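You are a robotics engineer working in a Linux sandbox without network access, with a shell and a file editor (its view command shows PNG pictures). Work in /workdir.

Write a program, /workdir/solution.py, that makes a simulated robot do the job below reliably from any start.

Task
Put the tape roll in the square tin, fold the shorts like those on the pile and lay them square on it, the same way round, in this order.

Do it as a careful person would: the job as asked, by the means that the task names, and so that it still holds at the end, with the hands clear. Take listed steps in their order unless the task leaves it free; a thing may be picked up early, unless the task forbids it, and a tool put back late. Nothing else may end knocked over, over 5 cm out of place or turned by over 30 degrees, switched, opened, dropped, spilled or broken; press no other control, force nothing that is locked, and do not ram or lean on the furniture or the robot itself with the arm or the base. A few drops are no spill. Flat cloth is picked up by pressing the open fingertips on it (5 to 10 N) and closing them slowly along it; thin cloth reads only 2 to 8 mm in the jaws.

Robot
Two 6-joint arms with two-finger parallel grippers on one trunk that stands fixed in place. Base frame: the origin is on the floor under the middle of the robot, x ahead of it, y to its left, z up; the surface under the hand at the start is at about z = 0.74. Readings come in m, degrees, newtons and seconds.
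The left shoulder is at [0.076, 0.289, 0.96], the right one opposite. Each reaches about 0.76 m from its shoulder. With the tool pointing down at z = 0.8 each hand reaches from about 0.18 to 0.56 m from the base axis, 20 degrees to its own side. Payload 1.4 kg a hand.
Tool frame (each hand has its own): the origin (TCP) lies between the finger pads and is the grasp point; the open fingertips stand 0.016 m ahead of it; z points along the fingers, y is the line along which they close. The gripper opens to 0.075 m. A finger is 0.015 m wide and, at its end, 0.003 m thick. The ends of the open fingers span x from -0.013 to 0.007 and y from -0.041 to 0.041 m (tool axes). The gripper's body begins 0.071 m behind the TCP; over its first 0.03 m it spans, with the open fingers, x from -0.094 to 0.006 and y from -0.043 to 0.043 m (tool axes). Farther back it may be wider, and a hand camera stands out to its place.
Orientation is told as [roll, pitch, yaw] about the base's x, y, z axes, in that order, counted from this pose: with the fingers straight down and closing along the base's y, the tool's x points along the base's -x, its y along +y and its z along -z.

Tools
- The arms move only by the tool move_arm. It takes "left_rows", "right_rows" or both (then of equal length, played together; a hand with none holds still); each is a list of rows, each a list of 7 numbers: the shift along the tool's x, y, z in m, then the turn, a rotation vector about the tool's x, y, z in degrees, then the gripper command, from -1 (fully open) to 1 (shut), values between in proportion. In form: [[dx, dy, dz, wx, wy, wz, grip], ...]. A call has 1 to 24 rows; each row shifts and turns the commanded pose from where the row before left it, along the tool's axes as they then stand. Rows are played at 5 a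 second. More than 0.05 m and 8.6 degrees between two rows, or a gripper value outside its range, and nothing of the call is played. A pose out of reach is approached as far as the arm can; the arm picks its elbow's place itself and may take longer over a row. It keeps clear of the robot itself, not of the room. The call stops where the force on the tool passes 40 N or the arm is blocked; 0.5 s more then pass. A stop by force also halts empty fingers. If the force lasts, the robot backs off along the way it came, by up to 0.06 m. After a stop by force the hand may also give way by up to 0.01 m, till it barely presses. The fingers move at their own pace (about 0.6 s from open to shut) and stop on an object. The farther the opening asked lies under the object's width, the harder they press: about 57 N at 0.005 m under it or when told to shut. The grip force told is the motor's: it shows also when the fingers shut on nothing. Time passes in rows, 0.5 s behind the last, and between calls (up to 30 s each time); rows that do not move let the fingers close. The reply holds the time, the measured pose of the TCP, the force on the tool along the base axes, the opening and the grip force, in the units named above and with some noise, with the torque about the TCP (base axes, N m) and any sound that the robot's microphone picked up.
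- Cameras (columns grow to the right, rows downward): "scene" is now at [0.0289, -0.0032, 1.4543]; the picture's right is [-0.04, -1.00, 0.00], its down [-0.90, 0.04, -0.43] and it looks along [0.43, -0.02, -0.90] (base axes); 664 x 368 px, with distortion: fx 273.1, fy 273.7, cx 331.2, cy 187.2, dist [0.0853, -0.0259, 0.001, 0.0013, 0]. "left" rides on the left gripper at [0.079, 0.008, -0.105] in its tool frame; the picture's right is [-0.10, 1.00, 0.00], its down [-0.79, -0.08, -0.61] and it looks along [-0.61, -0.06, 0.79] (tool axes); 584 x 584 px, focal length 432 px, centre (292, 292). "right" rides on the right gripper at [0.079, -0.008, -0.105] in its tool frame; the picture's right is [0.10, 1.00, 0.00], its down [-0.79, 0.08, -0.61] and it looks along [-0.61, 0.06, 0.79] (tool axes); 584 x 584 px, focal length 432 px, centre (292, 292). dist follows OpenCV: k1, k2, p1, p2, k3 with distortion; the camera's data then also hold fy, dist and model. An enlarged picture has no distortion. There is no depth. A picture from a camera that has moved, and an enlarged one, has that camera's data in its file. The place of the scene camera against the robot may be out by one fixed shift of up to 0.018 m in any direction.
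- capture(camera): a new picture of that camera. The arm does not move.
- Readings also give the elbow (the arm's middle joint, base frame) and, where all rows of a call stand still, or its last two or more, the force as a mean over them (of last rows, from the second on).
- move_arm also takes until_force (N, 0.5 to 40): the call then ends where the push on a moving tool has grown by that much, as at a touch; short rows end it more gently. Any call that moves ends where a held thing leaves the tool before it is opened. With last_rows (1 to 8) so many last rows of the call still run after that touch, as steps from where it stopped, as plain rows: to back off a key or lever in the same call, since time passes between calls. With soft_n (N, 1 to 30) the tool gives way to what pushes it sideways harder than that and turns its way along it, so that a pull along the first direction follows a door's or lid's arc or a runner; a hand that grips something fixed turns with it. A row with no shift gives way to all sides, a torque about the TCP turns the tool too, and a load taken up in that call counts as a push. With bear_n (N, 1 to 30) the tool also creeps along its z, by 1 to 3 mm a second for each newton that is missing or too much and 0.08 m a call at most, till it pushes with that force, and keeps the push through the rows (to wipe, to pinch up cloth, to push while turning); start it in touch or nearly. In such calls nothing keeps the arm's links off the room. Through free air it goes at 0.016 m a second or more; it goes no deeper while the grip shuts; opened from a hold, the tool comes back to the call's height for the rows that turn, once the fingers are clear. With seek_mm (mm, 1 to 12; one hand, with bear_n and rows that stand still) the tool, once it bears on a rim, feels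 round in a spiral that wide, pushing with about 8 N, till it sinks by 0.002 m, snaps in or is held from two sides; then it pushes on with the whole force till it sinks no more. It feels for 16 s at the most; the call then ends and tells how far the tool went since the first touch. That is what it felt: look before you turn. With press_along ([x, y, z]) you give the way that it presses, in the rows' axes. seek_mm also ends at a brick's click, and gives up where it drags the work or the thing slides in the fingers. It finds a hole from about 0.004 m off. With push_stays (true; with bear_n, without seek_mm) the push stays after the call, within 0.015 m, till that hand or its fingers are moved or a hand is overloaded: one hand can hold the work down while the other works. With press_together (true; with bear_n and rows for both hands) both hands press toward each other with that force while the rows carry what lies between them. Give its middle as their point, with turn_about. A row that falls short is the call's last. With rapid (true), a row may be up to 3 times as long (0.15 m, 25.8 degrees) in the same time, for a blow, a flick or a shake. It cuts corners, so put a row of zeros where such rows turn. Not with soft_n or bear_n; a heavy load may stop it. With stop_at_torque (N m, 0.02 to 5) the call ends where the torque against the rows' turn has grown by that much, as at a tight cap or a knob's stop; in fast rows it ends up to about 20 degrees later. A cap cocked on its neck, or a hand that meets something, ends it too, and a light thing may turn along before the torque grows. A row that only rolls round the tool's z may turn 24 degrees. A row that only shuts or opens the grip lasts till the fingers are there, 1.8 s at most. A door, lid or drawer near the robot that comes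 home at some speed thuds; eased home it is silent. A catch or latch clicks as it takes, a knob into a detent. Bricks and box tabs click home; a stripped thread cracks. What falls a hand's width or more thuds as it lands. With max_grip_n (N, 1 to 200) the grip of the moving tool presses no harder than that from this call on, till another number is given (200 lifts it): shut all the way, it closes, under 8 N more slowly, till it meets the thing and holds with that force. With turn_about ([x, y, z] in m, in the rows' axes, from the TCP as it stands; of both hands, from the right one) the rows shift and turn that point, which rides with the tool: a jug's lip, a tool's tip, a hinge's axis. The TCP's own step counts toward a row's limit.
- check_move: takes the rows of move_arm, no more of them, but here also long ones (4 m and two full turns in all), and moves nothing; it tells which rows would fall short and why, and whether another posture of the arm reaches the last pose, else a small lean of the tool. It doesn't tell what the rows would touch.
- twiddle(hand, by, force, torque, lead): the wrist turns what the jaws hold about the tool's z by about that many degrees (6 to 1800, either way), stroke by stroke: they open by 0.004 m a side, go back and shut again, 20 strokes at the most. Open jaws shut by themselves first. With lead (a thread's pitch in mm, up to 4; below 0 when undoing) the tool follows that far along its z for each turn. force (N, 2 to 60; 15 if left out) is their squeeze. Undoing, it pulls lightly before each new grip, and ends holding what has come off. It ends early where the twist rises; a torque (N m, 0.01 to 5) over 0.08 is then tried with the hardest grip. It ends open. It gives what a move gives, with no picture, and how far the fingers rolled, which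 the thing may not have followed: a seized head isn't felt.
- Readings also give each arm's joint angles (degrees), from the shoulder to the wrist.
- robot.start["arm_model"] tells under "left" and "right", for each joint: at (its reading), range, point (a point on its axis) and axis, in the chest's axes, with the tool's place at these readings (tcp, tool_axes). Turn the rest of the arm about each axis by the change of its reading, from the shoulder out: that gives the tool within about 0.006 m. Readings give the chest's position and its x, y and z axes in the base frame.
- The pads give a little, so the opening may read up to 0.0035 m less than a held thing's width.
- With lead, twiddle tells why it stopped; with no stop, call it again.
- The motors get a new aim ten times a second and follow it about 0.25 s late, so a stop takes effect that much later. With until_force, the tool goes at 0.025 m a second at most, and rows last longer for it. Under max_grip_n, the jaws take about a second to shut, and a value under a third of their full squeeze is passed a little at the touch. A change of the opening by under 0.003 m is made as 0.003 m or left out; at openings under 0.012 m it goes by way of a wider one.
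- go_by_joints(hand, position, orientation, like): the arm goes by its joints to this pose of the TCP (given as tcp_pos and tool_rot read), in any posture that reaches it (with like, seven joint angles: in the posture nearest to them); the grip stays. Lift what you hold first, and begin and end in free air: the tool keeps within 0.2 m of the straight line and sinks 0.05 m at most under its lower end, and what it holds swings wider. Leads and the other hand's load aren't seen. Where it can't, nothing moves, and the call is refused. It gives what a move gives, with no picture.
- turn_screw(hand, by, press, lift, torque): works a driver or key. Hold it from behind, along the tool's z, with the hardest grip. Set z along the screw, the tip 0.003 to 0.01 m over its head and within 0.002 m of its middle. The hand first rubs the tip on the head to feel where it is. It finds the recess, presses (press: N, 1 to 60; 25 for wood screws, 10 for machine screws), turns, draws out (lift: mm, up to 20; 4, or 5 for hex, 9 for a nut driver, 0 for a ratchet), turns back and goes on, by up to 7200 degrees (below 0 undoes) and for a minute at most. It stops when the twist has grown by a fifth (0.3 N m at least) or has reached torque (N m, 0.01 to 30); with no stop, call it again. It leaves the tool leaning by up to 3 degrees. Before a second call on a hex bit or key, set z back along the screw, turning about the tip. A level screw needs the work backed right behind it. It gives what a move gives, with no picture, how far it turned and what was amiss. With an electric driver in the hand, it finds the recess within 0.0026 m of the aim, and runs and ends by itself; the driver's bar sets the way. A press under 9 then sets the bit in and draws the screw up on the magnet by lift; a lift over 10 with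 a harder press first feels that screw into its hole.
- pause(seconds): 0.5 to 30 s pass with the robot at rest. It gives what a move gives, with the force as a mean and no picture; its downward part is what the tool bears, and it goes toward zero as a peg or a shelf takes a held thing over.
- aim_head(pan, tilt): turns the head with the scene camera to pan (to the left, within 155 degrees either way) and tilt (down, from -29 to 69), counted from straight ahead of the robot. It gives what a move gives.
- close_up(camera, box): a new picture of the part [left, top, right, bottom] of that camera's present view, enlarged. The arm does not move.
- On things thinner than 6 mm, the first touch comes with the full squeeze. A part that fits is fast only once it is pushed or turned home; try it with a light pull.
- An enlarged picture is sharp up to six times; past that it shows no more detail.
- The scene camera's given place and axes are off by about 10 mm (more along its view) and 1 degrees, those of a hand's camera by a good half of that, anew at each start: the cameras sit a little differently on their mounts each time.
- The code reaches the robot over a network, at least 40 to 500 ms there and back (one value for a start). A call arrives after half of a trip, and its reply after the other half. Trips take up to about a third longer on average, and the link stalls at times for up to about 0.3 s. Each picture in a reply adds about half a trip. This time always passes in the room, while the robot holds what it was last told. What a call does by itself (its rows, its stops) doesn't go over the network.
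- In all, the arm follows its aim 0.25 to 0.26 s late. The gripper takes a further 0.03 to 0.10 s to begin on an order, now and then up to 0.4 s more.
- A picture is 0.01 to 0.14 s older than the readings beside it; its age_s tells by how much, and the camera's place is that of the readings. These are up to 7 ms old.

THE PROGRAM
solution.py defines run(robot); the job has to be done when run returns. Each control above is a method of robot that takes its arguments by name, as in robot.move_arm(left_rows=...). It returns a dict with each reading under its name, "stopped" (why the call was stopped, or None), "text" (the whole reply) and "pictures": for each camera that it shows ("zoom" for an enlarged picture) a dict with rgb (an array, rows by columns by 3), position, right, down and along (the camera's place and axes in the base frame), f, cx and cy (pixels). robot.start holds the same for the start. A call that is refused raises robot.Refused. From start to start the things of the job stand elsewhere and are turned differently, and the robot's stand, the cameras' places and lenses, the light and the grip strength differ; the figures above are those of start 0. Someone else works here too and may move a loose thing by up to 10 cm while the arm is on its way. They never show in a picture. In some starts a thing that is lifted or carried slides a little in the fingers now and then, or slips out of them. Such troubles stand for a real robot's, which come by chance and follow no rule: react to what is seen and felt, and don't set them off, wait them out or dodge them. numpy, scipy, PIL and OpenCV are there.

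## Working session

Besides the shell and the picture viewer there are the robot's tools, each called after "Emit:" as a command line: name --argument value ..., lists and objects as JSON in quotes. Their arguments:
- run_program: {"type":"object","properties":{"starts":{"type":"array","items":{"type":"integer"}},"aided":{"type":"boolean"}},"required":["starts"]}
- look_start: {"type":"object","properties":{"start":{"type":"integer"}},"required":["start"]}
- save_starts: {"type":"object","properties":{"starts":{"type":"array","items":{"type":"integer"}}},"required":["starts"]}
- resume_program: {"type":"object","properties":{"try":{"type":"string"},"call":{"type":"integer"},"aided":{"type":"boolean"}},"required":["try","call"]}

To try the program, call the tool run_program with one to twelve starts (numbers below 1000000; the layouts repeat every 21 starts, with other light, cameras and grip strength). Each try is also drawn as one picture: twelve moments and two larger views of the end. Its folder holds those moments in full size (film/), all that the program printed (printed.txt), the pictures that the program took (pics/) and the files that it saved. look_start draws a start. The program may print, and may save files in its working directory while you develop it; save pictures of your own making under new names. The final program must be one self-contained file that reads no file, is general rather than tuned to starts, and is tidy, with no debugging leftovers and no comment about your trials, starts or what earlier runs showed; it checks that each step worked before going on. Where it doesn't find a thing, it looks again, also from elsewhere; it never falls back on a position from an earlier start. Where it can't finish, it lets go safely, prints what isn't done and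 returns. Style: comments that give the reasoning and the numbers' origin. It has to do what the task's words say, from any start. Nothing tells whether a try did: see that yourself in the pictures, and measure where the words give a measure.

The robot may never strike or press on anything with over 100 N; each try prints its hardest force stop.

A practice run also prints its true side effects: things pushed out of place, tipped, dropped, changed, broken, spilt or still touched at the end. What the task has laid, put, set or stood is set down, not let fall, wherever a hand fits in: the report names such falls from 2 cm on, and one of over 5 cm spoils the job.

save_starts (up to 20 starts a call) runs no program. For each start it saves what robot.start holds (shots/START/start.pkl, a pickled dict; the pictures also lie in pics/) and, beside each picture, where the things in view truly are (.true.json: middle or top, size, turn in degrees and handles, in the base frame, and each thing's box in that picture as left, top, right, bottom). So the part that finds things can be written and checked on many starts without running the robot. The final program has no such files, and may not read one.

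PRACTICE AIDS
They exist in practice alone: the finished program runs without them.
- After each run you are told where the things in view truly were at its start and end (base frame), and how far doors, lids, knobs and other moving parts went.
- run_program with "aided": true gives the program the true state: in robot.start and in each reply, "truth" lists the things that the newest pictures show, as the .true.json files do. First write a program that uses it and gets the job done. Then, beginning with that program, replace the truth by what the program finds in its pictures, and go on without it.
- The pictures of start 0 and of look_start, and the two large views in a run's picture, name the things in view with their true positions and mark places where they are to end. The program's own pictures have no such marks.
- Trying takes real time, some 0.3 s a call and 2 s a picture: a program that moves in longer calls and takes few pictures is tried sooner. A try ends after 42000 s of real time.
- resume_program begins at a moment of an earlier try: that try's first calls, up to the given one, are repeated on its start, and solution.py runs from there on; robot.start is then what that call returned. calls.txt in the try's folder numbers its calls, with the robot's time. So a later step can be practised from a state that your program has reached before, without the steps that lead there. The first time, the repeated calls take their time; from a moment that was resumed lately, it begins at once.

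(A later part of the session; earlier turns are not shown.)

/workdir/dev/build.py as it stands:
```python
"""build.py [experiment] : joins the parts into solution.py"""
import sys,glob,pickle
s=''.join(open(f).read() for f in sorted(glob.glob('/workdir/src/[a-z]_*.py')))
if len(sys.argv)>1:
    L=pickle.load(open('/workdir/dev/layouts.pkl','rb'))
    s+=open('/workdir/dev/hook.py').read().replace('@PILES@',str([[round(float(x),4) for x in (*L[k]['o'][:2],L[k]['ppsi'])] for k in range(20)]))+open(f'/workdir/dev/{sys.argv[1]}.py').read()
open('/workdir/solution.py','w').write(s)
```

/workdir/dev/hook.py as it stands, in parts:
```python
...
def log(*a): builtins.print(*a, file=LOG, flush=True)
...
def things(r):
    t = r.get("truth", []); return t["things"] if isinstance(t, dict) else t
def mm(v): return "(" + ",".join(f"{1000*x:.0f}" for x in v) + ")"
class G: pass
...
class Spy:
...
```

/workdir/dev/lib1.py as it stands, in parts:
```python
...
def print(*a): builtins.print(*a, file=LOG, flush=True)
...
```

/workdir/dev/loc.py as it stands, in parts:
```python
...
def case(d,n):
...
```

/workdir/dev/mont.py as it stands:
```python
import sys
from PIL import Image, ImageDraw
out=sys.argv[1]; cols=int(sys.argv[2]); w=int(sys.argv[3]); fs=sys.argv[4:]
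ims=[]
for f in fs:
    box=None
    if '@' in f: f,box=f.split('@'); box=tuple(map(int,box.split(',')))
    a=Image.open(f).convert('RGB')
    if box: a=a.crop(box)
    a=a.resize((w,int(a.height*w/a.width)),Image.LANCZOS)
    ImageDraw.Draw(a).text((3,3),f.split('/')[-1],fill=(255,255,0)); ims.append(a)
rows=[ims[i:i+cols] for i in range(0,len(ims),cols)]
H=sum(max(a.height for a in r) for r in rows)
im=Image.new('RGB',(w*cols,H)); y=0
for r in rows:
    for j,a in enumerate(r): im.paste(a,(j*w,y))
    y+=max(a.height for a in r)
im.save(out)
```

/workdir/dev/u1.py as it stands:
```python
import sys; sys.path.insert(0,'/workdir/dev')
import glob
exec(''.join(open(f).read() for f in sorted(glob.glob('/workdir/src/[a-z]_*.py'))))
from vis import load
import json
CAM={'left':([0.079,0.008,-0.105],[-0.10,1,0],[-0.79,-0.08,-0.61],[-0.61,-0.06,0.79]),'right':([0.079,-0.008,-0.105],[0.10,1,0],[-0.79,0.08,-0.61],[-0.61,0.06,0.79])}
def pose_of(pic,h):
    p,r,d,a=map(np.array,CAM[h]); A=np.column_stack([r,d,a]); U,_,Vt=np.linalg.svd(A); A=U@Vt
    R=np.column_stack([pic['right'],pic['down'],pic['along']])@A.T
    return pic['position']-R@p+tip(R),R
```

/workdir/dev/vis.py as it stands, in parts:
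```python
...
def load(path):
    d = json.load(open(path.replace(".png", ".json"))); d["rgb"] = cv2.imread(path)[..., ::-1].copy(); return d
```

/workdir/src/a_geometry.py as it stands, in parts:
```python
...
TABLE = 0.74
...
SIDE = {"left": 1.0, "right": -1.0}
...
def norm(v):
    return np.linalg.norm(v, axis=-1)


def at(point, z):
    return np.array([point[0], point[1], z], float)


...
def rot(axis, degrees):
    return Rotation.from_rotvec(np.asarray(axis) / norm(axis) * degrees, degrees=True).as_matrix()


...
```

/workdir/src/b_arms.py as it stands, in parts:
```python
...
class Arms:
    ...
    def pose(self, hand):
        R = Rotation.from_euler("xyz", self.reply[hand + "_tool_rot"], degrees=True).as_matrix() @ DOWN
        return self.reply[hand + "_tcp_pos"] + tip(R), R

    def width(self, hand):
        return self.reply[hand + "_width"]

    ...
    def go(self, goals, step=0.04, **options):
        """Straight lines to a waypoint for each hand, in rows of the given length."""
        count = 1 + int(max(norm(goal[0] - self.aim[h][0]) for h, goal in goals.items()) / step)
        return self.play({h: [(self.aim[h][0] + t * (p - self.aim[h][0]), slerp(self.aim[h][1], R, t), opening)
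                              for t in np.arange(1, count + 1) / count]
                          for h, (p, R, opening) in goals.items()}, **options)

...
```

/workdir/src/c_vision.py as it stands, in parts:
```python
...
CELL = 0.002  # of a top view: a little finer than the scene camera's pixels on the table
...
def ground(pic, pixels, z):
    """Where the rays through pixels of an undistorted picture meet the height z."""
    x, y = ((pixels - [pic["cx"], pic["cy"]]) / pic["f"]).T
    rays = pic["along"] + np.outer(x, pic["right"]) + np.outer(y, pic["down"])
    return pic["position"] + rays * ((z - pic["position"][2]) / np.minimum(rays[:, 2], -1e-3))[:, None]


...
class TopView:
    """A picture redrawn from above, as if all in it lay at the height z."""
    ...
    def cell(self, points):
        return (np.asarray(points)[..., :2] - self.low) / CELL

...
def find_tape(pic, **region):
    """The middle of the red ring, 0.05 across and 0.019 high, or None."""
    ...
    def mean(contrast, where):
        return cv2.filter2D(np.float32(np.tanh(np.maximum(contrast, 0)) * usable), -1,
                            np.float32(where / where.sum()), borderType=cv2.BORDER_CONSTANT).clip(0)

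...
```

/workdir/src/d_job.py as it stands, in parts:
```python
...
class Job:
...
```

View /workdir/m0.png

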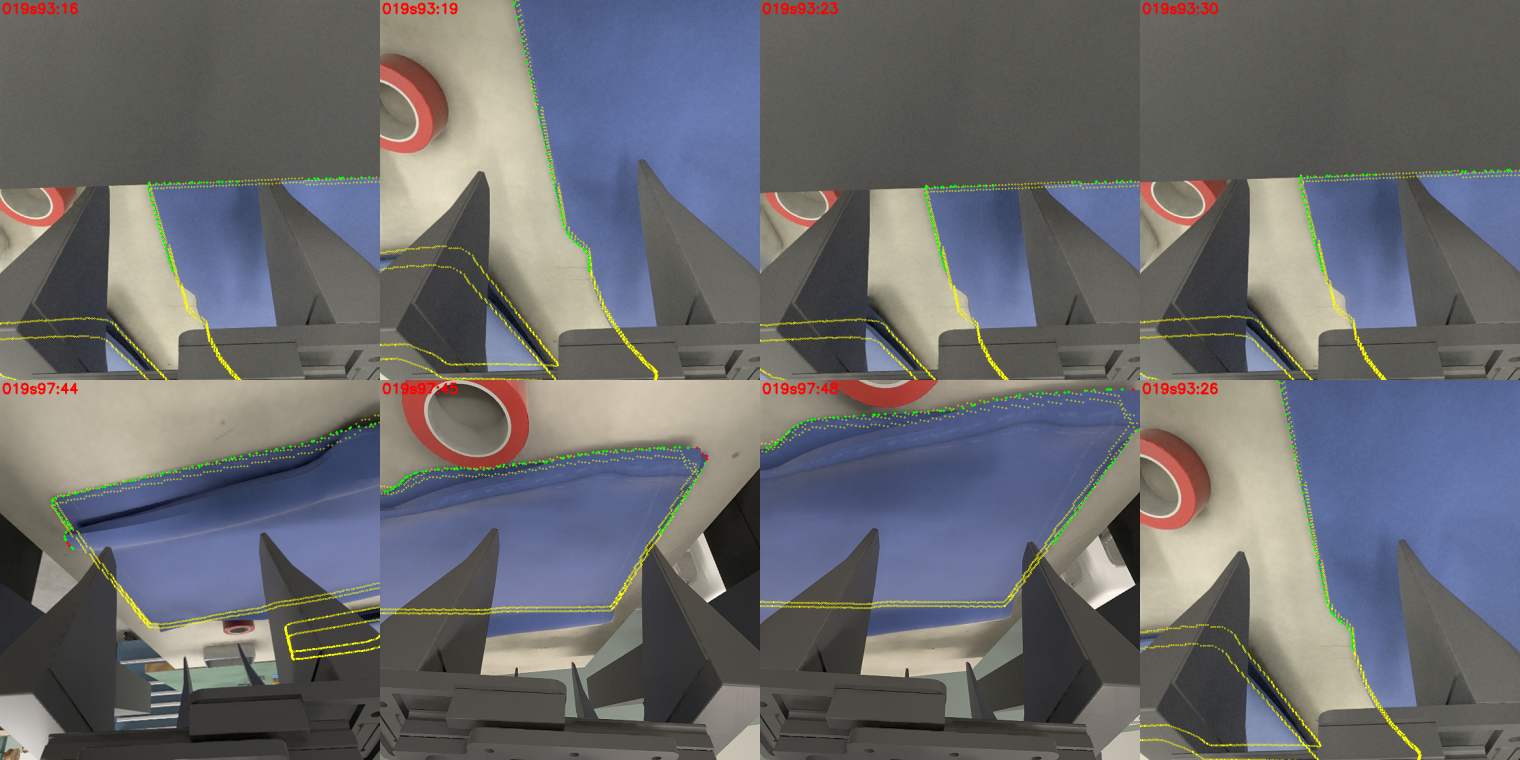

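```bash
cd /workdir && head -3 runs/019_start97/log.txt; cat runs/019_start97/printed.txt | head -30; cat > dev/r1.py <<'E'
exec(open('/workdir/dev/loc.py').read().split("if __name__")[0])
d='runs/019_start97'
pic,p,R,g=case(d,45)
print(p, find_tape(pic,low=p-0.18,high=p+0.18))
print(ground(pic,np.array([[133.,35.]]),TABLE+0.01))
sc=load([s for s in sorted(glob.glob(d+'/pics/*scene.png')) if s<d+'/pics/045'][-1]); print(find_tape(sc))
v=TopView(sc,TABLE+0.005); im=np.uint8(v.rgb).copy()
for c in g: cv2.polylines(im,[np.int32(v.cell(c.outline))],True,(255,255,0))
cv2.circle(im,tuple(np.int32(v.cell(p))),3,(255,0,0),-1)
cv2.imwrite('m0.png',cv2.resize(np.rot90(im[::-1],1)[:,:,::-1],None,fx=1.6,fy=1.6))
# plate edge
pic,p,R,g=case('runs/019_start93',16); sc=load('runs/019_start93/pics/012_scene.png'); print(p,pic['position'],sc['position'])
for z in (0.74,0.78,0.8,0.82,0.84,0.86,0.88):
    a=ground(pic,np.array([[100.,286.],[550.,276.]]),z)
    v=TopView(sc,z,low=(0.05,-0.3),high=(0.4,0.0)); b=v.rgb.mean(axis=(0,2)); k=np.argmax(np.diff(b))
    print(z,a[:,0].round(3),round(0.05+k*CELL,3))
E
python dev/r1.py; grep -h -A3 tape shots/13/pics/*scene.true.json | head
```

```text
pile 13 0.4332 -0.1883 20.5391
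variant 14 2
  mount {'l': '(0,4,2)', 'r': '(-1,-1,1)'}
[ 0.30402711 -0.08773792  0.80239347] [ 0.36358251 -0.09656087  0.        ]
[[ 0.36294076 -0.10928357  0.75      ]]
[ 0.34730027 -0.15502014  0.        ]
[ 0.21147383 -0.12611865  0.77738497] [ 0.13052945 -0.09655177  0.88832647] [0.0373, 0.0, 1.461]
0.74 [0.241 0.25 ] 0.182
0.78 [0.211 0.218] 0.174
0.8 [0.196 0.202] 0.17
0.82 [0.181 0.185] 0.166
0.84 [0.166 0.169] 0.162
0.86 [0.152 0.153] 0.158
0.88 [0.137 0.137] 0.154
{"time_s": 0.0, "things": [{"name": "tape roll", "centre": [0.353, -0.149, 0.749], "size": [0.05, 0.05, 0.019], "yaw": -175.0, "tilt": 0, "foot_top_z": [0.74, 0.759], "box": [391, 204, 408, 220]}, {"name": "tin", "top": [0.352, -0.365, 0.744], "size": [0.104, 0.104], "yaw": -85.0}, {"name": "blue work shorts", "centre": [0.431, 0.203, 0.743], "corners": [[0.656, 0.416, 0.751], [0.169, 0.501, 0.747], [0.219, -0.132, 0.746], [0.688, 0.024, 0.747]], "top_z": 0.758, "own_corners": [[0.169, 0.501, 0.747], [0.219, -0.132, 0.746], [0.688, 0.024, 0.747], [0.656, 0.416, 0.751]], "lies_open": 1.0, "neck": [0.672, 0.222, 0.742], "box": [197, 127, 390, 254]}, {"name": "square tin", "centre": [0.352, -0.365, 0.755], "size": [0.11, 0.11, 0.03], "yaw": -85.0, "tilt": 0, "foot_top_z": [0.74, 0.77], "box": [450, 206, 497, 248]}, {"name": "folded work shorts", "centre": [0.61, -0.281, 0.764], "size": [0.317, 0.278, 0.016], "yaw": -69.0, "tilt": 0, "foot_top_z": [0.756, 0.772], "box": [391, 122, 497, 191]}, {"name": "folded work shorts", "centre": [0.605, -0.285, 0.748], "size": [0.317, 0.278, 0.016], "yaw": -72.0, "tilt": 0, "foot_top_z": [0.737, 0.758], "box": [398, 150, 493, 189]}]}
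```

View /workdir/m0.png

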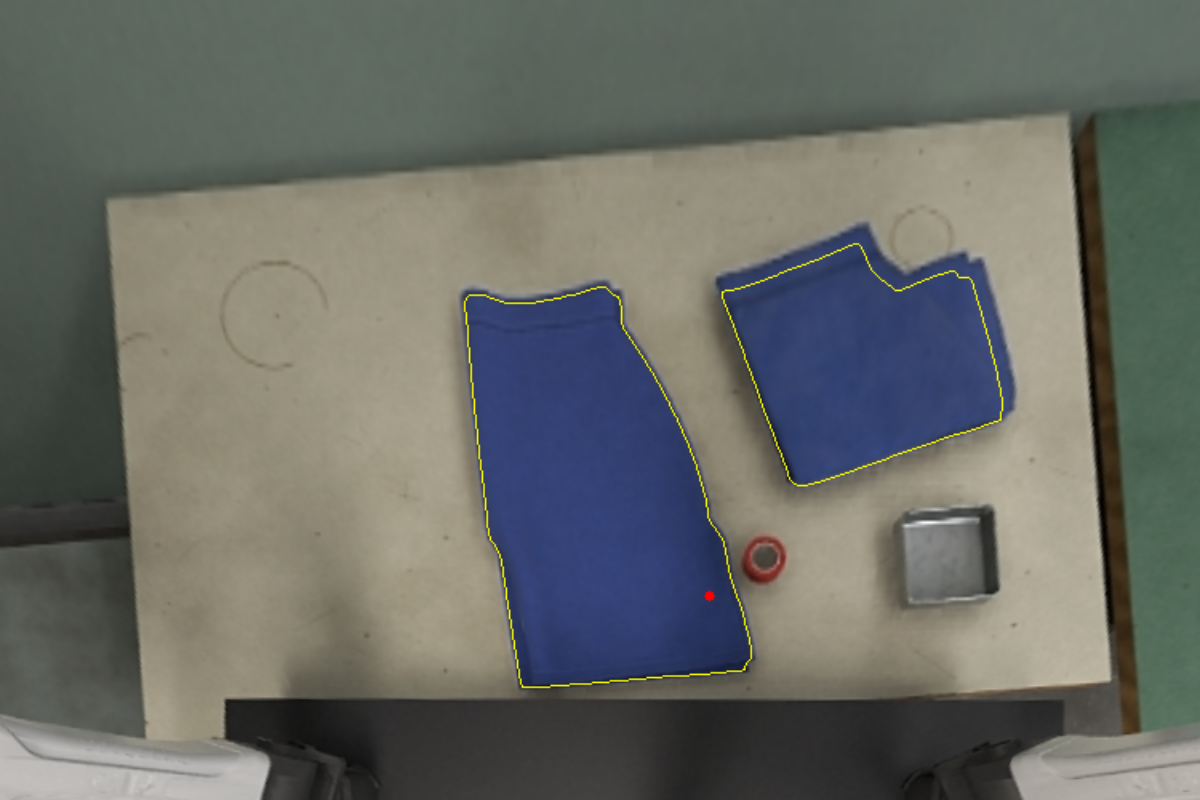

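```bash
cd /workdir && for d in runs/014_start*; do echo "== $d"; grep -vE "locate|mount|sight" $d/log.txt | cut -c1-170 | tail -7; done; grep -n "def transfer" -A62 runs/014_start16/solution.py | cut -c1-200; grep -n "def level_pose" -A16 runs/014_start16/solution.py | cut -c1-200
```

```text
== runs/014_start10
[70.7] flung l p=[ 0.613 -0.119  0.858] err=[-0. -1. -8.] rerr=[ 2.  0. -2.] F=[-1.  2. -1.] w=7.7 
[70.7] flung r p=[ 0.635 -0.349  0.868] err=[-8.  6.  2.] rerr=[0. 2. 2.] F=[ 1.  2. -1.] w=5.0 
flung HL(23.1,-25.4,1.2) HR(26.4,-31.5,0.2) WR(29.3,-21.7,0.2) WL(35.9,-19.0,2.8) N(27.7,-6.5,1.7) top 0.869 0.24
[72.8] laid l p=[ 0.494 -0.139  0.809] err=[13. -6.  9.] rerr=[-1. -3. -1.] F=[ 4. -6.  0.] w=8.1 
[72.8] laid r p=[ 0.511 -0.365  0.813] err=[ 2.  1. 13.] rerr=[ 0. -0.  2.] F=[ 5.  2. -4.] w=5.0 
NOTE None [('left hand out of reach, approached as far as the arm can', "row 1 (row 1: the arm can't take that pose from this posture; short by 0.0 m and 4.0 degrees)")]
end HL(18.3,-27.2,3.3) HR(20.0,-32.6,1.8) WR(27.4,-22.1,1.0) WL(26.8,-20.0,6.3) N(28.7,-5.6,3.5) top 0.806 0.32
== runs/014_start11
[89.9] flung l p=[ 0.612 -0.05   0.85 ] err=[  5.   8. -26.] rerr=[ 2.  3. -1.] F=[ 2. -1.  0.] w=3.9 
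[89.9] flung r p=[ 0.647 -0.277  0.847] err=[ -8.   6. -29.] rerr=[0. 4. 0.] F=[ 2.  0. -2.] w=4.5 
flung HL(22.2,-25.2,3.0) HR(12.6,-7.2,4.1) WR(26.7,0.3,0.3) WL(35.8,-21.0,1.2) N(36.0,-1.2,0.2) top 0.86 0.31
[92.5] laid l p=[ 0.49  -0.08   0.804] err=[14.  6.  4.] rerr=[-1. -2.  1.] F=[ 5. -3. -2.] w=3.9 
[92.5] laid r p=[ 0.526 -0.308  0.795] err=[ 1.  3. -5.] rerr=[-0. -0.  0.] F=[ 2. -1. -4.] w=4.5 
NOTE None [('left hand out of reach, approached as far as the arm can', "row 1 (row 1: the arm can't take that pose from this posture; short by 0.0 m and 4.0 degrees)")]
end HL(17.3,-26.2,3.4) HR(12.4,-7.3,3.3) WR(28.3,1.6,0.4) WL(27.5,-21.6,4.5) N(28.8,-3.0,4.5) top 0.814 0.36
== runs/014_start12
[54.2] hang r p=[ 0.369 -0.239  1.078] err=[-1.  6. -9.] rerr=[-0. -0.  1.] F=[0. 2. 2.] w=3.4 
[56.1] flung l p=[ 0.698 -0.088  0.854] err=[ -3.  -0. -12.] rerr=[ 1.  1. -0.] F=[ 2. -1. -0.] w=6.4 
[56.1] flung r p=[ 0.643 -0.314  0.858] err=[ 3.  3. -8.] rerr=[-0.  0.  1.] F=[ 2.  1. -0.] w=3.4 
flung HL(9.7,-25.3,3.3) HR(6.5,-11.2,3.3) WR(19.7,-9.1,3.3) WL(24.6,-19.1,4.3) N(24.6,0.3,5.0) top 0.868 0.25
[58.4] laid l p=[ 0.66  -0.077  0.801] err=[ 4. -1.  1.] rerr=[-1. -2. -1.] F=[ 6. -3. -1.] w=6.4 
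[58.4] laid r p=[ 0.604 -0.3    0.806] err=[10.  5.  6.] rerr=[-1. -3.  2.] F=[ 3.  1. -3.] w=3.1 
end HL(9.7,-25.3,3.3) HR(6.5,-11.2,3.3) WR(19.7,-9.1,3.3) WL(24.6,-19.1,4.3) N(24.6,0.3,5.0) top 0.826 0.3
== runs/014_start13
[103.9] hang r p=[ 0.409 -0.506  1.069] err=[  2.  -5. -18.] rerr=[ 1. -0. -0.] F=[-1.  3. -2.] w=0.0 
[105.7] flung l p=[ 0.574 -0.166  0.862] err=[ -3.  -6. -14.] rerr=[ 1.  1. -0.] F=[-6.  5.  1.] w=6.8 
[105.7] flung r p=[ 0.671 -0.398  0.838] err=[  3.   4. -38.] rerr=[ 2.  2. -1.] F=[-0.  1. -1.] w=0.0 
flung HL(6.7,-3.9,4.4) HR(8.0,-2.1,3.5) WR(24.9,-6.1,3.8) WL(39.1,-10.2,0.7) N(31.5,7.3,1.4) top 0.86 0.19
[108.0] laid l p=[ 0.467 -0.193  0.8  ] err=[15. 14. -0.] rerr=[ 1. -2.  2.] F=[  8. -10.  -2.] w=6.8 
[108.0] laid r p=[ 0.571 -0.442  0.818] err=[27.  7. 19.] rerr=[-1. -8.  3.] F=[4. 1. 1.] w=0.0 
end HL(5.5,-3.3,3.3) HR(7.5,-1.9,3.3) WR(24.3,-10.0,3.5) WL(30.7,-13.6,2.4) N(28.5,5.3,1.9) top 0.838 0.19
== runs/014_start14
[62.0] flung l p=[ 0.62  -0.136  0.852] err=[ -4.  -0. -14.] rerr=[ 1.  1. -1.] F=[-2.  3.  1.] w=6.5 
[62.0] flung r p=[ 0.66  -0.337  0.875] err=[-3.  7. 10.] rerr=[2. 2. 0.] F=[ 2. -0.  1.] w=3.6 
flung HL(22.0,-27.2,2.6) HR(-0.3,-10.3,3.4) WR(7.5,-0.6,3.5) WL(31.8,-15.9,0.2) N(18.0,-4.6,3.3) top 0.877 0.26
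[64.5] laid l p=[ 0.504 -0.163  0.81 ] err=[12. -3. 10.] rerr=[-2. -3.  1.] F=[ 6. -6. -2.] w=6.8 
[64.5] laid r p=[ 0.531 -0.36   0.821] err=[ 0.  5. 22.] rerr=[ 2.  0. -1.] F=[ 4. -1. -3.] w=3.6 
NOTE None [('left hand out of reach, approached as far as the arm can', "row 1 (row 1: the arm can't take that pose from this posture; short by 0.0 m and 5.0 degrees)")]
end HL(16.8,-27.3,3.3) HR(-0.9,-10.3,3.3) WR(8.3,0.1,3.4) WL(28.9,-16.1,4.0) N(18.5,-4.3,3.3) top 0.829 0.28
== runs/014_start15
[49.6] hang r p=[ 0.376 -0.497  1.077] err=[ -2.   8. -10.] rerr=[2. 1. 1.] F=[-1.  5. -3.] w=7.8 
[51.6] flung l p=[ 0.547 -0.266  0.856] err=[-11.   1. -20.] rerr=[ 2.  2. -1.] F=[-4.  4.  0.] w=6.1 
[51.6] flung r p=[ 0.572 -0.473  0.863] err=[ -5.  16. -12.] rerr=[2. 3. 3.] F=[ 0.  2. -0.] w=7.5 
flung HL(13.6,-25.1,3.3) HR(20.0,-28.1,3.8) WR(24.9,-16.4,3.6) WL(23.6,-15.6,5.7) N(22.8,0.7,6.2) top 0.875 0.17
[54.1] laid l p=[ 0.437 -0.283  0.802] err=[ 2. -6.  2.] rerr=[-2. -1. -1.] F=[ 5. -9. -3.] w=6.1 
[54.1] laid r p=[ 0.46  -0.496  0.802] err=[6. 4. 3.] rerr=[ 0. -1.  1.] F=[3. 1. 0.] w=7.8 
end HL(13.6,-25.3,3.3) HR(20.1,-28.2,3.4) WR(24.9,-16.4,3.6) WL(23.7,-16.0,5.4) N(22.6,1.7,5.5) top 0.816 0.3
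== runs/014_start16
[65.8] hang r p=[ 0.35  -0.399  1.079] err=[ 1.  5. -8.] rerr=[1. 2. 1.] F=[ 1.  3. -2.] w=7.1 
[67.5] flung l p=[ 0.556 -0.191  0.859] err=[-4.  2. -7.] rerr=[ 0.  1. -2.] F=[ 1. -2.  1.] w=7.6 
[67.5] flung r p=[ 0.55  -0.408  0.857] err=[ 2.  7. -8.] rerr=[1. 2. 2.] F=[1. 0. 0.] w=7.0 
flung HL(21.5,-27.7,0.8) HR(25.3,-30.3,0.1) WR(25.3,-17.8,3.7) WL(36.0,-17.9,0.9) N(31.6,-3.1,0.1) top 0.874 0.24
[69.9] laid l p=[ 0.428 -0.189  0.8  ] err=[ 2. -5.  0.] rerr=[-1. -0. -1.] F=[ 3. -6. -2.] w=7.4 
[69.9] laid r p=[ 0.42  -0.401  0.799] err=[5. 6. 0.] rerr=[ 1. -0.  1.] F=[ 1.  2. -5.] w=6.9 
end HL(17.4,-30.2,3.3) HR(19.8,-32.0,3.5) WR(22.5,-16.8,3.4) WL(28.4,-18.3,5.9) N(28.0,0.0,4.7) top 0.807 0.32
== runs/014_start17
[50.3] hang r p=[ 0.306 -0.375  1.105] err=[-4.  4. 19.] rerr=[ 1.  1. -0.] F=[ 1.  2. -2.] w=3.2 
[51.8] flung l p=[ 0.579 -0.155  0.844] err=[ -7.   3. -32.] rerr=[ 3.  2. -0.] F=[ 0. -2. -1.] w=5.5 
[51.8] flung r p=[ 0.577 -0.368  0.878] err=[-12.   7.   2.] rerr=[1. 4. 0.] F=[ 2. -0. -1.] w=2.9 
flung HL(17.9,-22.5,3.3) HR(17.1,-8.0,3.3) WR(37.0,-2.6,0.1) WL(34.1,-19.5,0.9) N(34.4,0.0,1.9) top 0.893 0.28
[53.8] laid l p=[ 0.461 -0.156  0.795] err=[ 8.  4. -5.] rerr=[ 0. -1.  1.] F=[ 4. -5. -3.] w=5.5 
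[53.8] laid r p=[ 0.455 -0.369  0.821] err=[-2.  8. 22.] rerr=[ 1. -0. -0.] F=[ 3.  0. -4.] w=2.9 
end HL(17.5,-23.3,3.3) HR(16.8,-7.9,3.3) WR(31.9,-3.0,1.8) WL(27.3,-18.3,4.9) N(26.9,1.0,4.9) top 0.808 0.34
== runs/014_start18
[61.2] hang r p=[ 0.373 -0.401  1.11 ] err=[-7. 14. 23.] rerr=[3. 5. 1.] F=[-1.  4. -4.] w=4.0 
[63.1] flung l p=[ 0.618 -0.163  0.852] err=[ -9.  -7. -14.] rerr=[ 0.  0. -2.] F=[-1.  0. -1.] w=4.7 
[63.1] flung r p=[ 0.647 -0.358  0.887] err=[-10.  20.  22.] rerr=[2. 5. 2.] F=[ 0.  1. -0.] w=4.0 
flung HL(16.7,-22.2,3.3) HR(21.3,-27.5,0.1) WR(36.9,-20.8,0.7) WL(36.2,-16.1,2.2) N(36.5,-1.5,0.2) top 0.897 0.26
[65.7] laid l p=[ 0.502 -0.181  0.812] err=[ 7. -7. 12.] rerr=[-3. -3. -1.] F=[ 7. -9. -2.] w=4.7 
[65.7] laid r p=[ 0.521 -0.379  0.837] err=[-4. 16. 38.] rerr=[2. 1. 1.] F=[ 3.  1. -3.] w=4.0 
end HL(12.5,-23.1,3.3) HR(19.0,-29.3,3.2) WR(29.5,-20.2,2.0) WL(27.6,-15.8,5.7) N(29.2,-0.9,3.2) top 0.815 0.33
== runs/014_start19
[63.3] hang r p=[ 0.479 -0.224  1.069] err=[-12.  11. -18.] rerr=[2. 4. 2.] F=[-1.  3. -3.] w=6.6 
[65.2] flung l p=[0.75  0.002 0.845] err=[ -5. -10. -31.] rerr=[ 0.  2. -3.] F=[-2.  1. -1.] w=7.3 
[65.2] flung r p=[ 0.752 -0.202  0.846] err=[-18.  16. -30.] rerr=[1. 4. 2.] F=[-0.  1. -2.] w=6.5 
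flung HL(5.4,-24.8,3.3) HR(10.1,-30.0,3.7) WR(24.0,-22.7,3.8) WL(24.1,-19.5,6.3) N(27.1,-3.3,3.4) top 0.854 0.2
[67.5] laid l p=[ 0.659 -0.004  0.808] err=[  6. -10.   8.] rerr=[-1. -2. -1.] F=[ 6. -5. -3.] w=7.3 
[67.5] laid r p=[ 0.662 -0.206  0.801] err=[-4. 18.  2.] rerr=[ 1. -2.  3.] F=[ 7.  2. -4.] w=6.5 
end HL(5.5,-24.7,3.3) HR(9.9,-30.2,3.7) WR(24.0,-22.7,3.7) WL(24.2,-19.5,6.2) N(26.9,-3.2,3.3) top 0.826 0.28
== runs/014_start8
[63.3] hang r p=[ 0.581 -0.241  1.071] err=[-11.   2. -15.] rerr=[1. 3. 0.] F=[-6.  2. -4.] w=4.1 
[65.2] flung l p=[0.729 0.039 0.856] err=[ -3.  -0. -10.] rerr=[ 1.  1. -0.] F=[-2.  1.  1.] w=7.3 
[65.2] flung r p=[ 0.767 -0.187  0.844] err=[-19.  11. -21.] rerr=[0. 3. 1.] F=[-10.   1.   2.] w=4.0 
flung HL(20.7,-28.3,1.1) HR(25.1,-28.9,0.1) WR(20.6,-17.2,3.4) WL(33.0,-17.5,0.5) N(28.1,-2.7,1.2) top 0.869 0.23
[67.8] laid l p=[0.606 0.012 0.795] err=[ 4.  2. -5.] rerr=[ 0. -1. -0.] F=[ 5. -2. -2.] w=7.2 
[67.8] laid r p=[ 0.656 -0.218  0.798] err=[-1. 10. -1.] rerr=[-0. -1.  1.] F=[ 0.  1. -0.] w=4.0 
end HL(19.2,-29.4,3.2) HR(21.6,-30.1,2.1) WR(19.5,-17.0,3.3) WL(27.1,-18.6,4.0) N(26.4,-0.1,4.1) top 0.81 0.31
== runs/014_start9
[65.3] flung l p=[ 0.49  -0.217  0.853] err=[ -3.  -2. -23.] rerr=[ 2.  2. -1.] F=[ 2. -5. -3.] w=4.3 
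[65.3] flung r p=[ 0.539 -0.446  0.854] err=[ -2.   6. -21.] rerr=[1. 2. 0.] F=[ 2. -1. -4.] w=5.7 
flung HL(21.0,-29.3,0.1) HR(27.4,-31.4,0.2) WR(34.7,-20.9,0.4) WL(35.2,-18.8,1.5) N(35.8,-1.6,0.1) top 0.86 0.24
[67.5] laid l p=[ 0.377 -0.241  0.813] err=[14. -1. 13.] rerr=[-2. -3.  1.] F=[ 5. -9. -1.] w=4.3 
[67.5] laid r p=[ 0.416 -0.471  0.801] err=[6. 7. 2.] rerr=[ 0. -1.  2.] F=[ 3.  1. -3.] w=5.7 
NOTE None [('left hand out of reach, approached as far as the arm can', "row 1 (row 1: the arm can't take that pose from this posture; short by 0.0 m and 3.0 degrees)")]
end HL(18.4,-31.3,2.7) HR(21.1,-32.3,2.0) WR(29.1,-21.5,1.3) WL(29.1,-19.6,3.8) N(30.7,-2.1,2.9) top 0.804 0.32
238:def transfer(b, o, U, V, turn, inl, D=0.26, rows=2, drop=(0.14, 0.08), zf=1.08):
239-    pick = {h: b.cmd[h][1] for h in SIDE}; base = {h: at(b.cmd[h][0] + tip(pick[h]), 0) for h in SIDE}
240-    span = np.linalg.norm(base["left"] - base["right"])
241-    end = {"left": o - inl * V, "right": o - (inl + span) * V}
242-    b.go({h: (at(base[h], 0.82) - tip(pick[h]),) for h in SIDE}, step=0.03, through=True); b.log("lift")
243-    def pose(h, s, z, th, Lmax=0.5):
244-        R = rot(V, -th) @ rot(Z, turn) @ pick[h]; p = at(end[h] + s * U, z) - tip(R)
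245-        return p, stretched(h, p, R, Lmax), 1.0
246-    smax = next(s for s in np.arange(0.16, -0.1, -0.005) if all(pose(h, s, z, 70)[1] is not None for h in SIDE for z in (zf, 0.86)))
247-    print("smax", round(smax, 3), "span", round(span, 3))
248-    paths = {}
249-    for h in SIDE:
250-        p0, R0 = b.cmd[h]; p1, R1, _ = pose(h, smax - D, zf, 65); paths[h] = []
251-        for t in np.linspace(0, 1, 15)[1:]:
252-            p = at(p0 + (p1 - p0) * t ** 2.5, p0[2] + (p1[2] - p0[2]) * min(1, 1.6 * t))
253-            paths[h].append((p, stretched(h, p, slerp(R0, R1, min(1, 1.4 * t))), 1.0))
254-    b.play(paths, through=True); b.log("hang"); b.robot.capture(camera="scene")
255-    seq = [(smax - D + D * (i + 1) / rows, zf, 70) for i in range(rows)] + [(smax, zf - d, 70) for d in np.cumsum(drop)]
256-    b.play({h: [pose(h, *q) for q in seq] for h in SIDE}, rapid=True); b.log("flung"); report(b, "flung", o, U, V, PBOX)
257-    z0 = seq[-1][1]
258-    seq = [(smax + (0.025 - smax) * t, z0 + (0.79 - z0) * min(1, 1.5 * t), 70 - 15 * t) for t in np.linspace(0, 1, 8)[1:]]
259-    b.play({h: [pose(h, *q, 0.51) for q in seq] for h in SIDE}, through=True); b.log("laid")
260-    b.robot.capture(camera="left"); b.robot.capture(camera="right")
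261-    release(b, SIDE, w=0.025)
262-PBOX = [300, 70, 560, 270]
263-
264-CELL = 0.002
265-def project(pic, points):
266-    d = np.asarray(points, float) - pic["position"]
267-    depth = np.maximum(d @ pic["along"], 1e-3)
268-    x, y = d @ pic["right"] / depth, d @ pic["down"] / depth
269-    if "dist" in pic:
270-        k1, k2, p1, p2, k3 = pic["dist"]; r2 = np.minimum(x * x + y * y, 2.5)
271-        s = 1 + k1 * r2 + k2 * r2 ** 2 + k3 * r2 ** 3
272-        x, y = x * s + 2 * p1 * x * y + p2 * (r2 + 2 * x * x), y * s + p1 * (r2 + 2 * y * y) + 2 * p2 * x * y
273-    return np.stack([pic["f"] * x + pic["cx"], pic.get("fy", pic["f"]) * y + pic["cy"]], -1)
274-class Plan:
275-    def __init__(s, pic, z, lo=(0.1, -0.7), hi=(1.0, 0.8), cell=CELL):
276-        s.lo, s.z, s.cell = np.array(lo[:2], float), z, cell
277-        X, Y = np.meshgrid(np.arange(lo[0], hi[0], cell), np.arange(lo[1], hi[1], cell))
278-        uv = project(pic, np.stack([X, Y, np.full_like(X, z)], -1)).astype(np.float32)
279-        h, w = pic["rgb"].shape[:2]
280-        s.seen = (uv >= 0).all(-1) & (uv[..., 0] <= w - 1) & (uv[..., 1] <= h - 1)
281-        s.rgb = cv2.remap(np.asarray(pic["rgb"], np.float32), uv[..., 0], uv[..., 1], cv2.INTER_LINEAR)
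282-    def point(s, px):
283-        xy = s.lo + np.asarray(px, float) * s.cell
284-        return np.concatenate([xy, np.zeros_like(xy[..., :1])], -1)
285-    def outlines(s, mask):
286-        mask = cv2.morphologyEx(mask.astype(np.uint8), cv2.MORPH_OPEN, np.ones((3, 3)))
287-        found = cv2.findContours(mask, cv2.RETR_EXTERNAL, cv2.CHAIN_APPROX_NONE)[0]
288-        return sorted(((cv2.contourArea(c) * s.cell ** 2, s.point(c[:, 0])) for c in found), key=lambda a: -a[0])
289-def blue(rgb):
290-    r, g, b = np.moveaxis(cv2.GaussianBlur(np.asarray(rgb, np.float32), (0, 0), 0.8), -1, 0)
291-    return b - np.maximum(r, g) > 7 + 0.11 * b
292-def red(rgb):
293-    r, g, b = np.moveaxis(cv2.GaussianBlur(np.asarray(rgb, np.float32), (0, 0), 0.8), -1, 0)
294-    return r - np.maximum(g, b) > 8 + 0.3 * r
295-def axes(deg):
296-    a = np.radians(deg); return np.array([np.cos(a), np.sin(a), 0]), np.array([-np.sin(a), np.cos(a), 0])
297-def edge(outline, out, lo, hi):
298-    """straight line through the outermost points, direction out, between the fractions lo and hi of the breadth; returns middle, outward normal"""
299-    t = np.cross(Z, out); a = outline @ t; d = outline @ out
300-    cuts = a.min() + np.ptp(a) * np.linspace(lo, hi, 21)
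76:def level_pose(h, p, jaw, signs=(1, -1), depth=0.03):
77-    for lean in sorted(np.arange(-70, 71, 2), key=abs):
78-        best = None
79-        for s in signs:
80-            y = s * np.asarray(jaw); R = rot(y, lean) @ np.column_stack([np.cross(y, -Z), y, -Z])
81-            if (R @ [0.079, 0, -0.105])[2] > 0.017 and all(ok(h, at(p, z) - tip(R), R) for z in (TABLE - depth, TABLE + 0.05)):
82-                q6 = abs(ik(h, at(p, TABLE), R)[0][5])
83-                if best is None or q6 < best[0]: best = (q6, R)
84-        if best: return best[1]
85-    print("no level pose", h, p, jaw)
86-
87-class Bot:
88-    def __init__(s, robot):
89-        s.robot = robot; s.last = robot.start
90-        if "left_tcp_pos" not in s.last: s.last = robot.pause(seconds=0.5)
91-        s.cmd = {h: s.pose(h) for h in SIDE}
92-        s.grip = {h: -1.0 if s.last[h + "_width"] > 0.06 else 1.0 for h in SIDE}
```

```bash
cd /workdir && python dev/piles.py 019 1,2 7 0.0021 && cp m0.png m1.png && python dev/piles.py 014 -1 7 0.0021 && python dev/mont.py z.png 1 1600 m1.png m0.png
```

```text
(no output)
```

View /workdir/z.png

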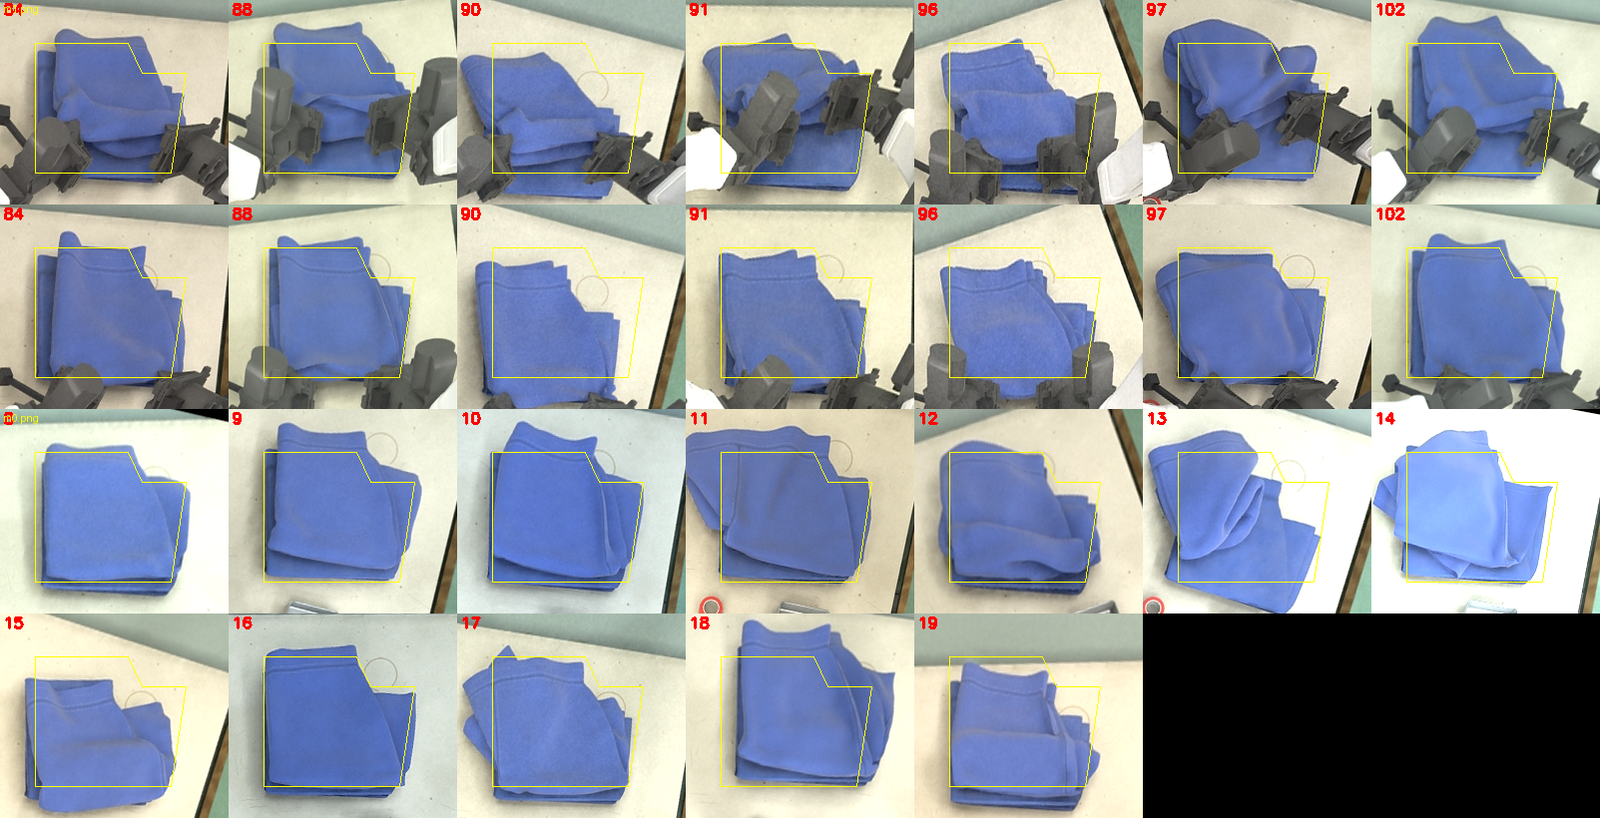

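```bash
cd /workdir && ls runs/019_start84/film runs/019_start84/pics | grep -v json | tr '\n' ' '; python -c "
from PIL import Image; import glob
print([Image.open(f).size for f in sorted(glob.glob('runs/019_start84/film/*'))][-3:])"; python dev/mont.py z.png 3 530 $(for s in 84 91 96 102 88; do ls runs/019_start$s/pics/*zoom.png | tail -1; done) $(ls runs/014_start16/pics/*zoom.png | tail -1)
```

```text
runs/019_start84/film: 00_0s.png 01_6s.png 02_16s.png 03_26s.png 04_43s.png 05_55s.png 06_62s.png 07_73s.png 08_93s.png 09_106s.png 10_119s.png 11_131s.png  runs/019_start84/pics: 000_left.png 000_right.png 000_scene.png 005_scene.png 009_left.png 010_right.png 012_scene.png 016_left.png 019_left.png 023_left.png 034_scene.png 035_zoom.png 036_scene.png 037_scene.png 041_left.png 042_right.png 047_left.png 048_right.png 051_left.png 064_scene.png 065_zoom.png 067_zoom.png 072_zoom.png 075_zoom.png 080_zoom.png 086_zoom.png [(640, 400), (640, 400), (640, 400)]
```

View /workdir/z.png

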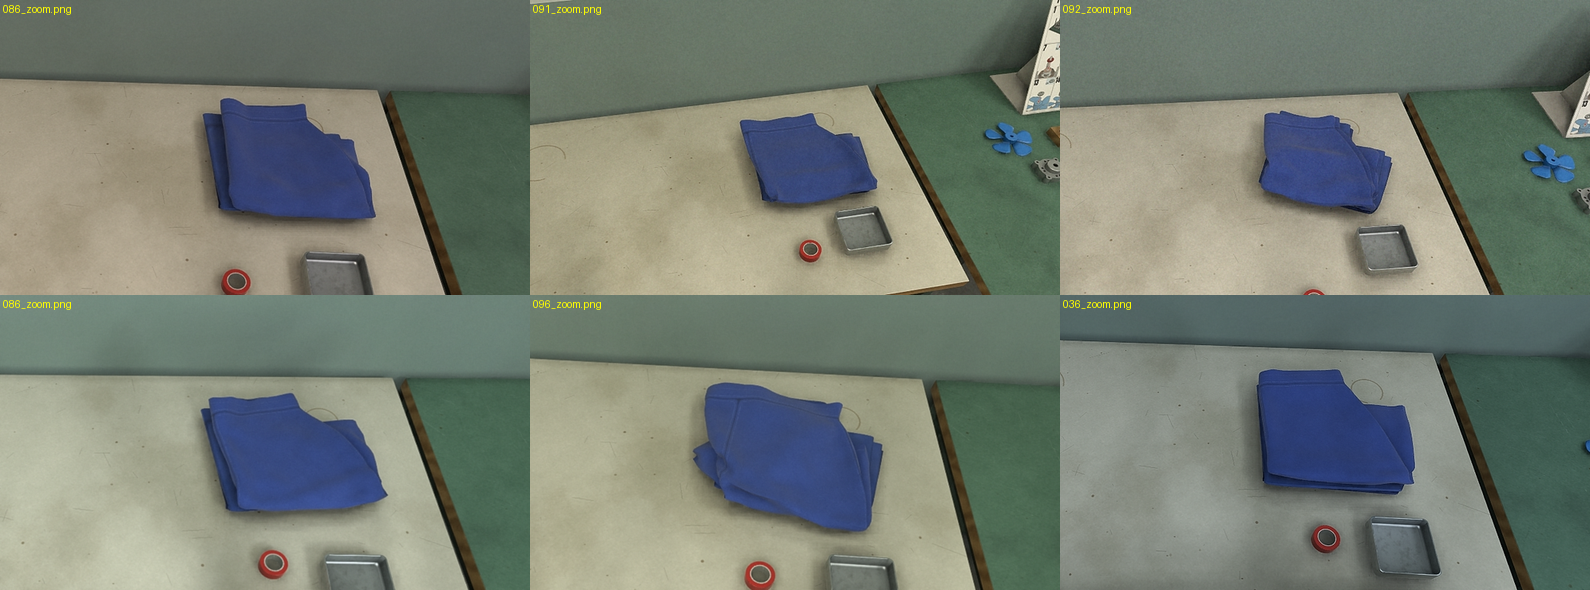

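View /workdir/runs/019_start84/film.png

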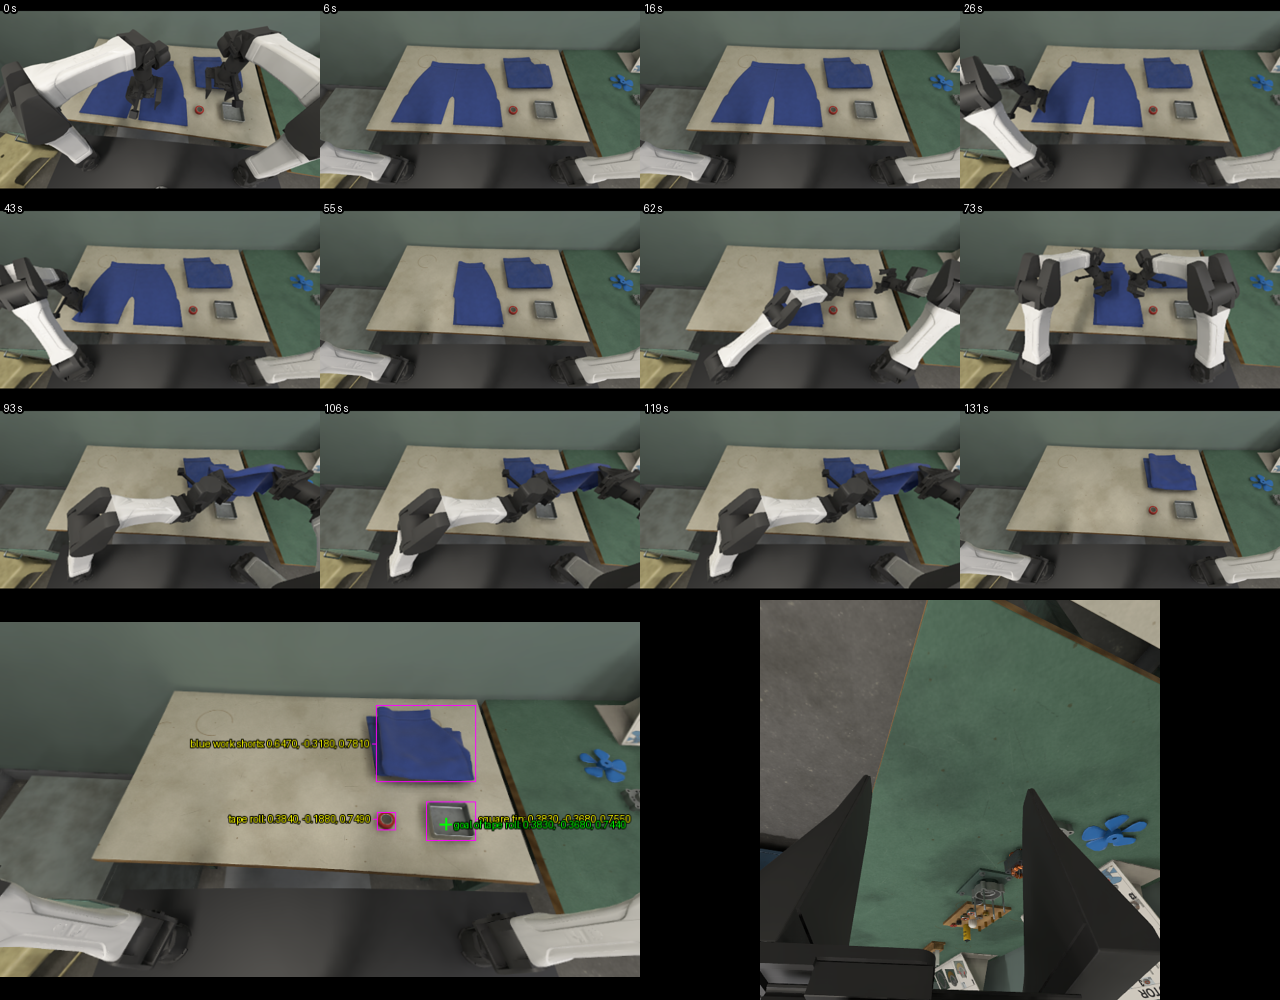

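```bash
cd /workdir && for s in 84 91 96; do sed -n '52,66p' runs/019_start$s/calls.txt | cut -c1-110; echo; done
cat > dev/e4.py <<'E'
def run(robot):
    G.robot = robot; G.job = job = Job(Spy(robot)); A = job.arms
    P = {h: A.pose(h) for h in SIDE}; v = at(P["left"][0] - P["right"][0], 0); log("span", norm(v)); v /= norm(v); u = np.cross(v, Z)
    def rep(tag):
        robot.pause(seconds=0.5)
        r = robot.close_up(camera="scene", box=[130, 0, 500, 260])
        t = [t for t in things(r) if t["name"] == "blue work shorts"][0]; C = np.array(t["own_corners"] + [t["neck"]]) - A.pose("left")[0]
        log(tag, " ".join(f"{n}({c@u*100:.1f},{c@v*100:.1f},{c[2]*100:.1f})" for n, c in zip(("HL", "HR", "WR", "WL", "N"), C)), "w", mm([A.width(h) * 10 for h in SIDE]),
            "err", mm([(A.pose(h)[0] - A.aim[h][0]) @ v for h in SIDE]), "F", [round(A.reply[h + "_force"] @ v, 1) for h in SIDE], "dz", mm([A.pose("left")[0][2] - A.pose("right")[0][2]]))
    def to(z, wide, pitch, roll=0, step=0.03):
        A.go({h: (at(p + SIDE[h] * wide / 2 * v, z), rot(u, -SIDE[h] * roll) @ rot(v, -pitch) @ R, 0) for h, (p, R) in P.items()}, step=step, cloth=True)
    to(0.82, 0, 0); rep("0.82")
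    to(1.05, -0.015, 30); rep("hang -15 p30")
    to(1.05, -0.015, 65); rep("hang -15 p65")
    for w in (0, 0.012, 0.024, 0.036):
        to(1.05, w, 65); rep(f"hang {w}")
    to(1.05, 0.012, 65); rep("hang 12")
    to(1.05, 0.012, 65, 20); rep("roll 20")
    to(1.05, 0.012, 65, -20); rep("roll -20")
E
python dev/build.py e4
```

```text
52 97.7 s capture
53 98.1 s close_up
54 100.8 s move_arm
55 101.1 s close_up
56 105.9 s move_arm
57 107.2 s pause
58 109.0 s move_arm
59 109.2 s close_up
60 112.0 s move_arm
61 112.2 s close_up
62 117.5 s move_arm
63 118.8 s pause
64 120.4 s move_arm
65 120.6 s close_up
66 123.4 s move_arm

52 83.0 s move_arm
53 87.5 s move_arm
54 88.6 s pause
55 90.3 s move_arm
56 90.5 s capture
57 90.7 s close_up
58 93.3 s move_arm
59 93.5 s close_up
60 97.8 s move_arm
61 99.0 s pause
62 100.7 s move_arm
63 100.9 s close_up
64 103.4 s move_arm
65 103.5 s close_up
66 108.2 s move_arm

52 104.4 s move_arm
53 110.2 s move_arm
54 111.1 s move_arm
55 112.3 s pause
56 114.1 s move_arm
57 114.2 s capture
58 114.5 s close_up
59 117.1 s move_arm
60 117.2 s close_up
61 121.9 s move_arm
62 123.1 s pause
63 124.9 s move_arm
64 125.1 s close_up
65 127.7 s move_arm
66 127.9 s close_up
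```

```bash
cd /workdir && for s in 84 91 96; do sed -n '43,55p' runs/019_start$s/calls.txt | tr '\n' '|'; echo; done
```

```text
43 73.0 s move_arm|44 74.3 s move_arm|45 76.9 s move_arm|46 85.3 s move_arm|47 87.2 s move_arm|48 93.2 s move_arm|49 94.3 s move_arm|50 95.6 s pause|51 97.4 s move_arm|52 97.7 s capture|53 98.1 s close_up|54 100.8 s move_arm|55 101.1 s close_up|
43 66.5 s move_arm|44 67.8 s move_arm|45 67.9 s capture|46 68.3 s capture|47 70.3 s move_arm|48 71.7 s move_arm|49 74.2 s move_arm|50 76.7 s move_arm|51 80.7 s move_arm|52 83.0 s move_arm|53 87.5 s move_arm|54 88.6 s pause|55 90.3 s move_arm|
43 69.5 s move_arm|44 71.1 s move_arm|45 73.2 s move_arm|46 81.4 s move_arm|47 88.8 s move_arm|48 89.8 s move_arm|49 91.2 s move_arm|50 93.6 s move_arm|51 102.3 s move_arm|52 104.4 s move_arm|53 110.2 s move_arm|54 111.1 s move_arm|55 112.3 s pause|
```

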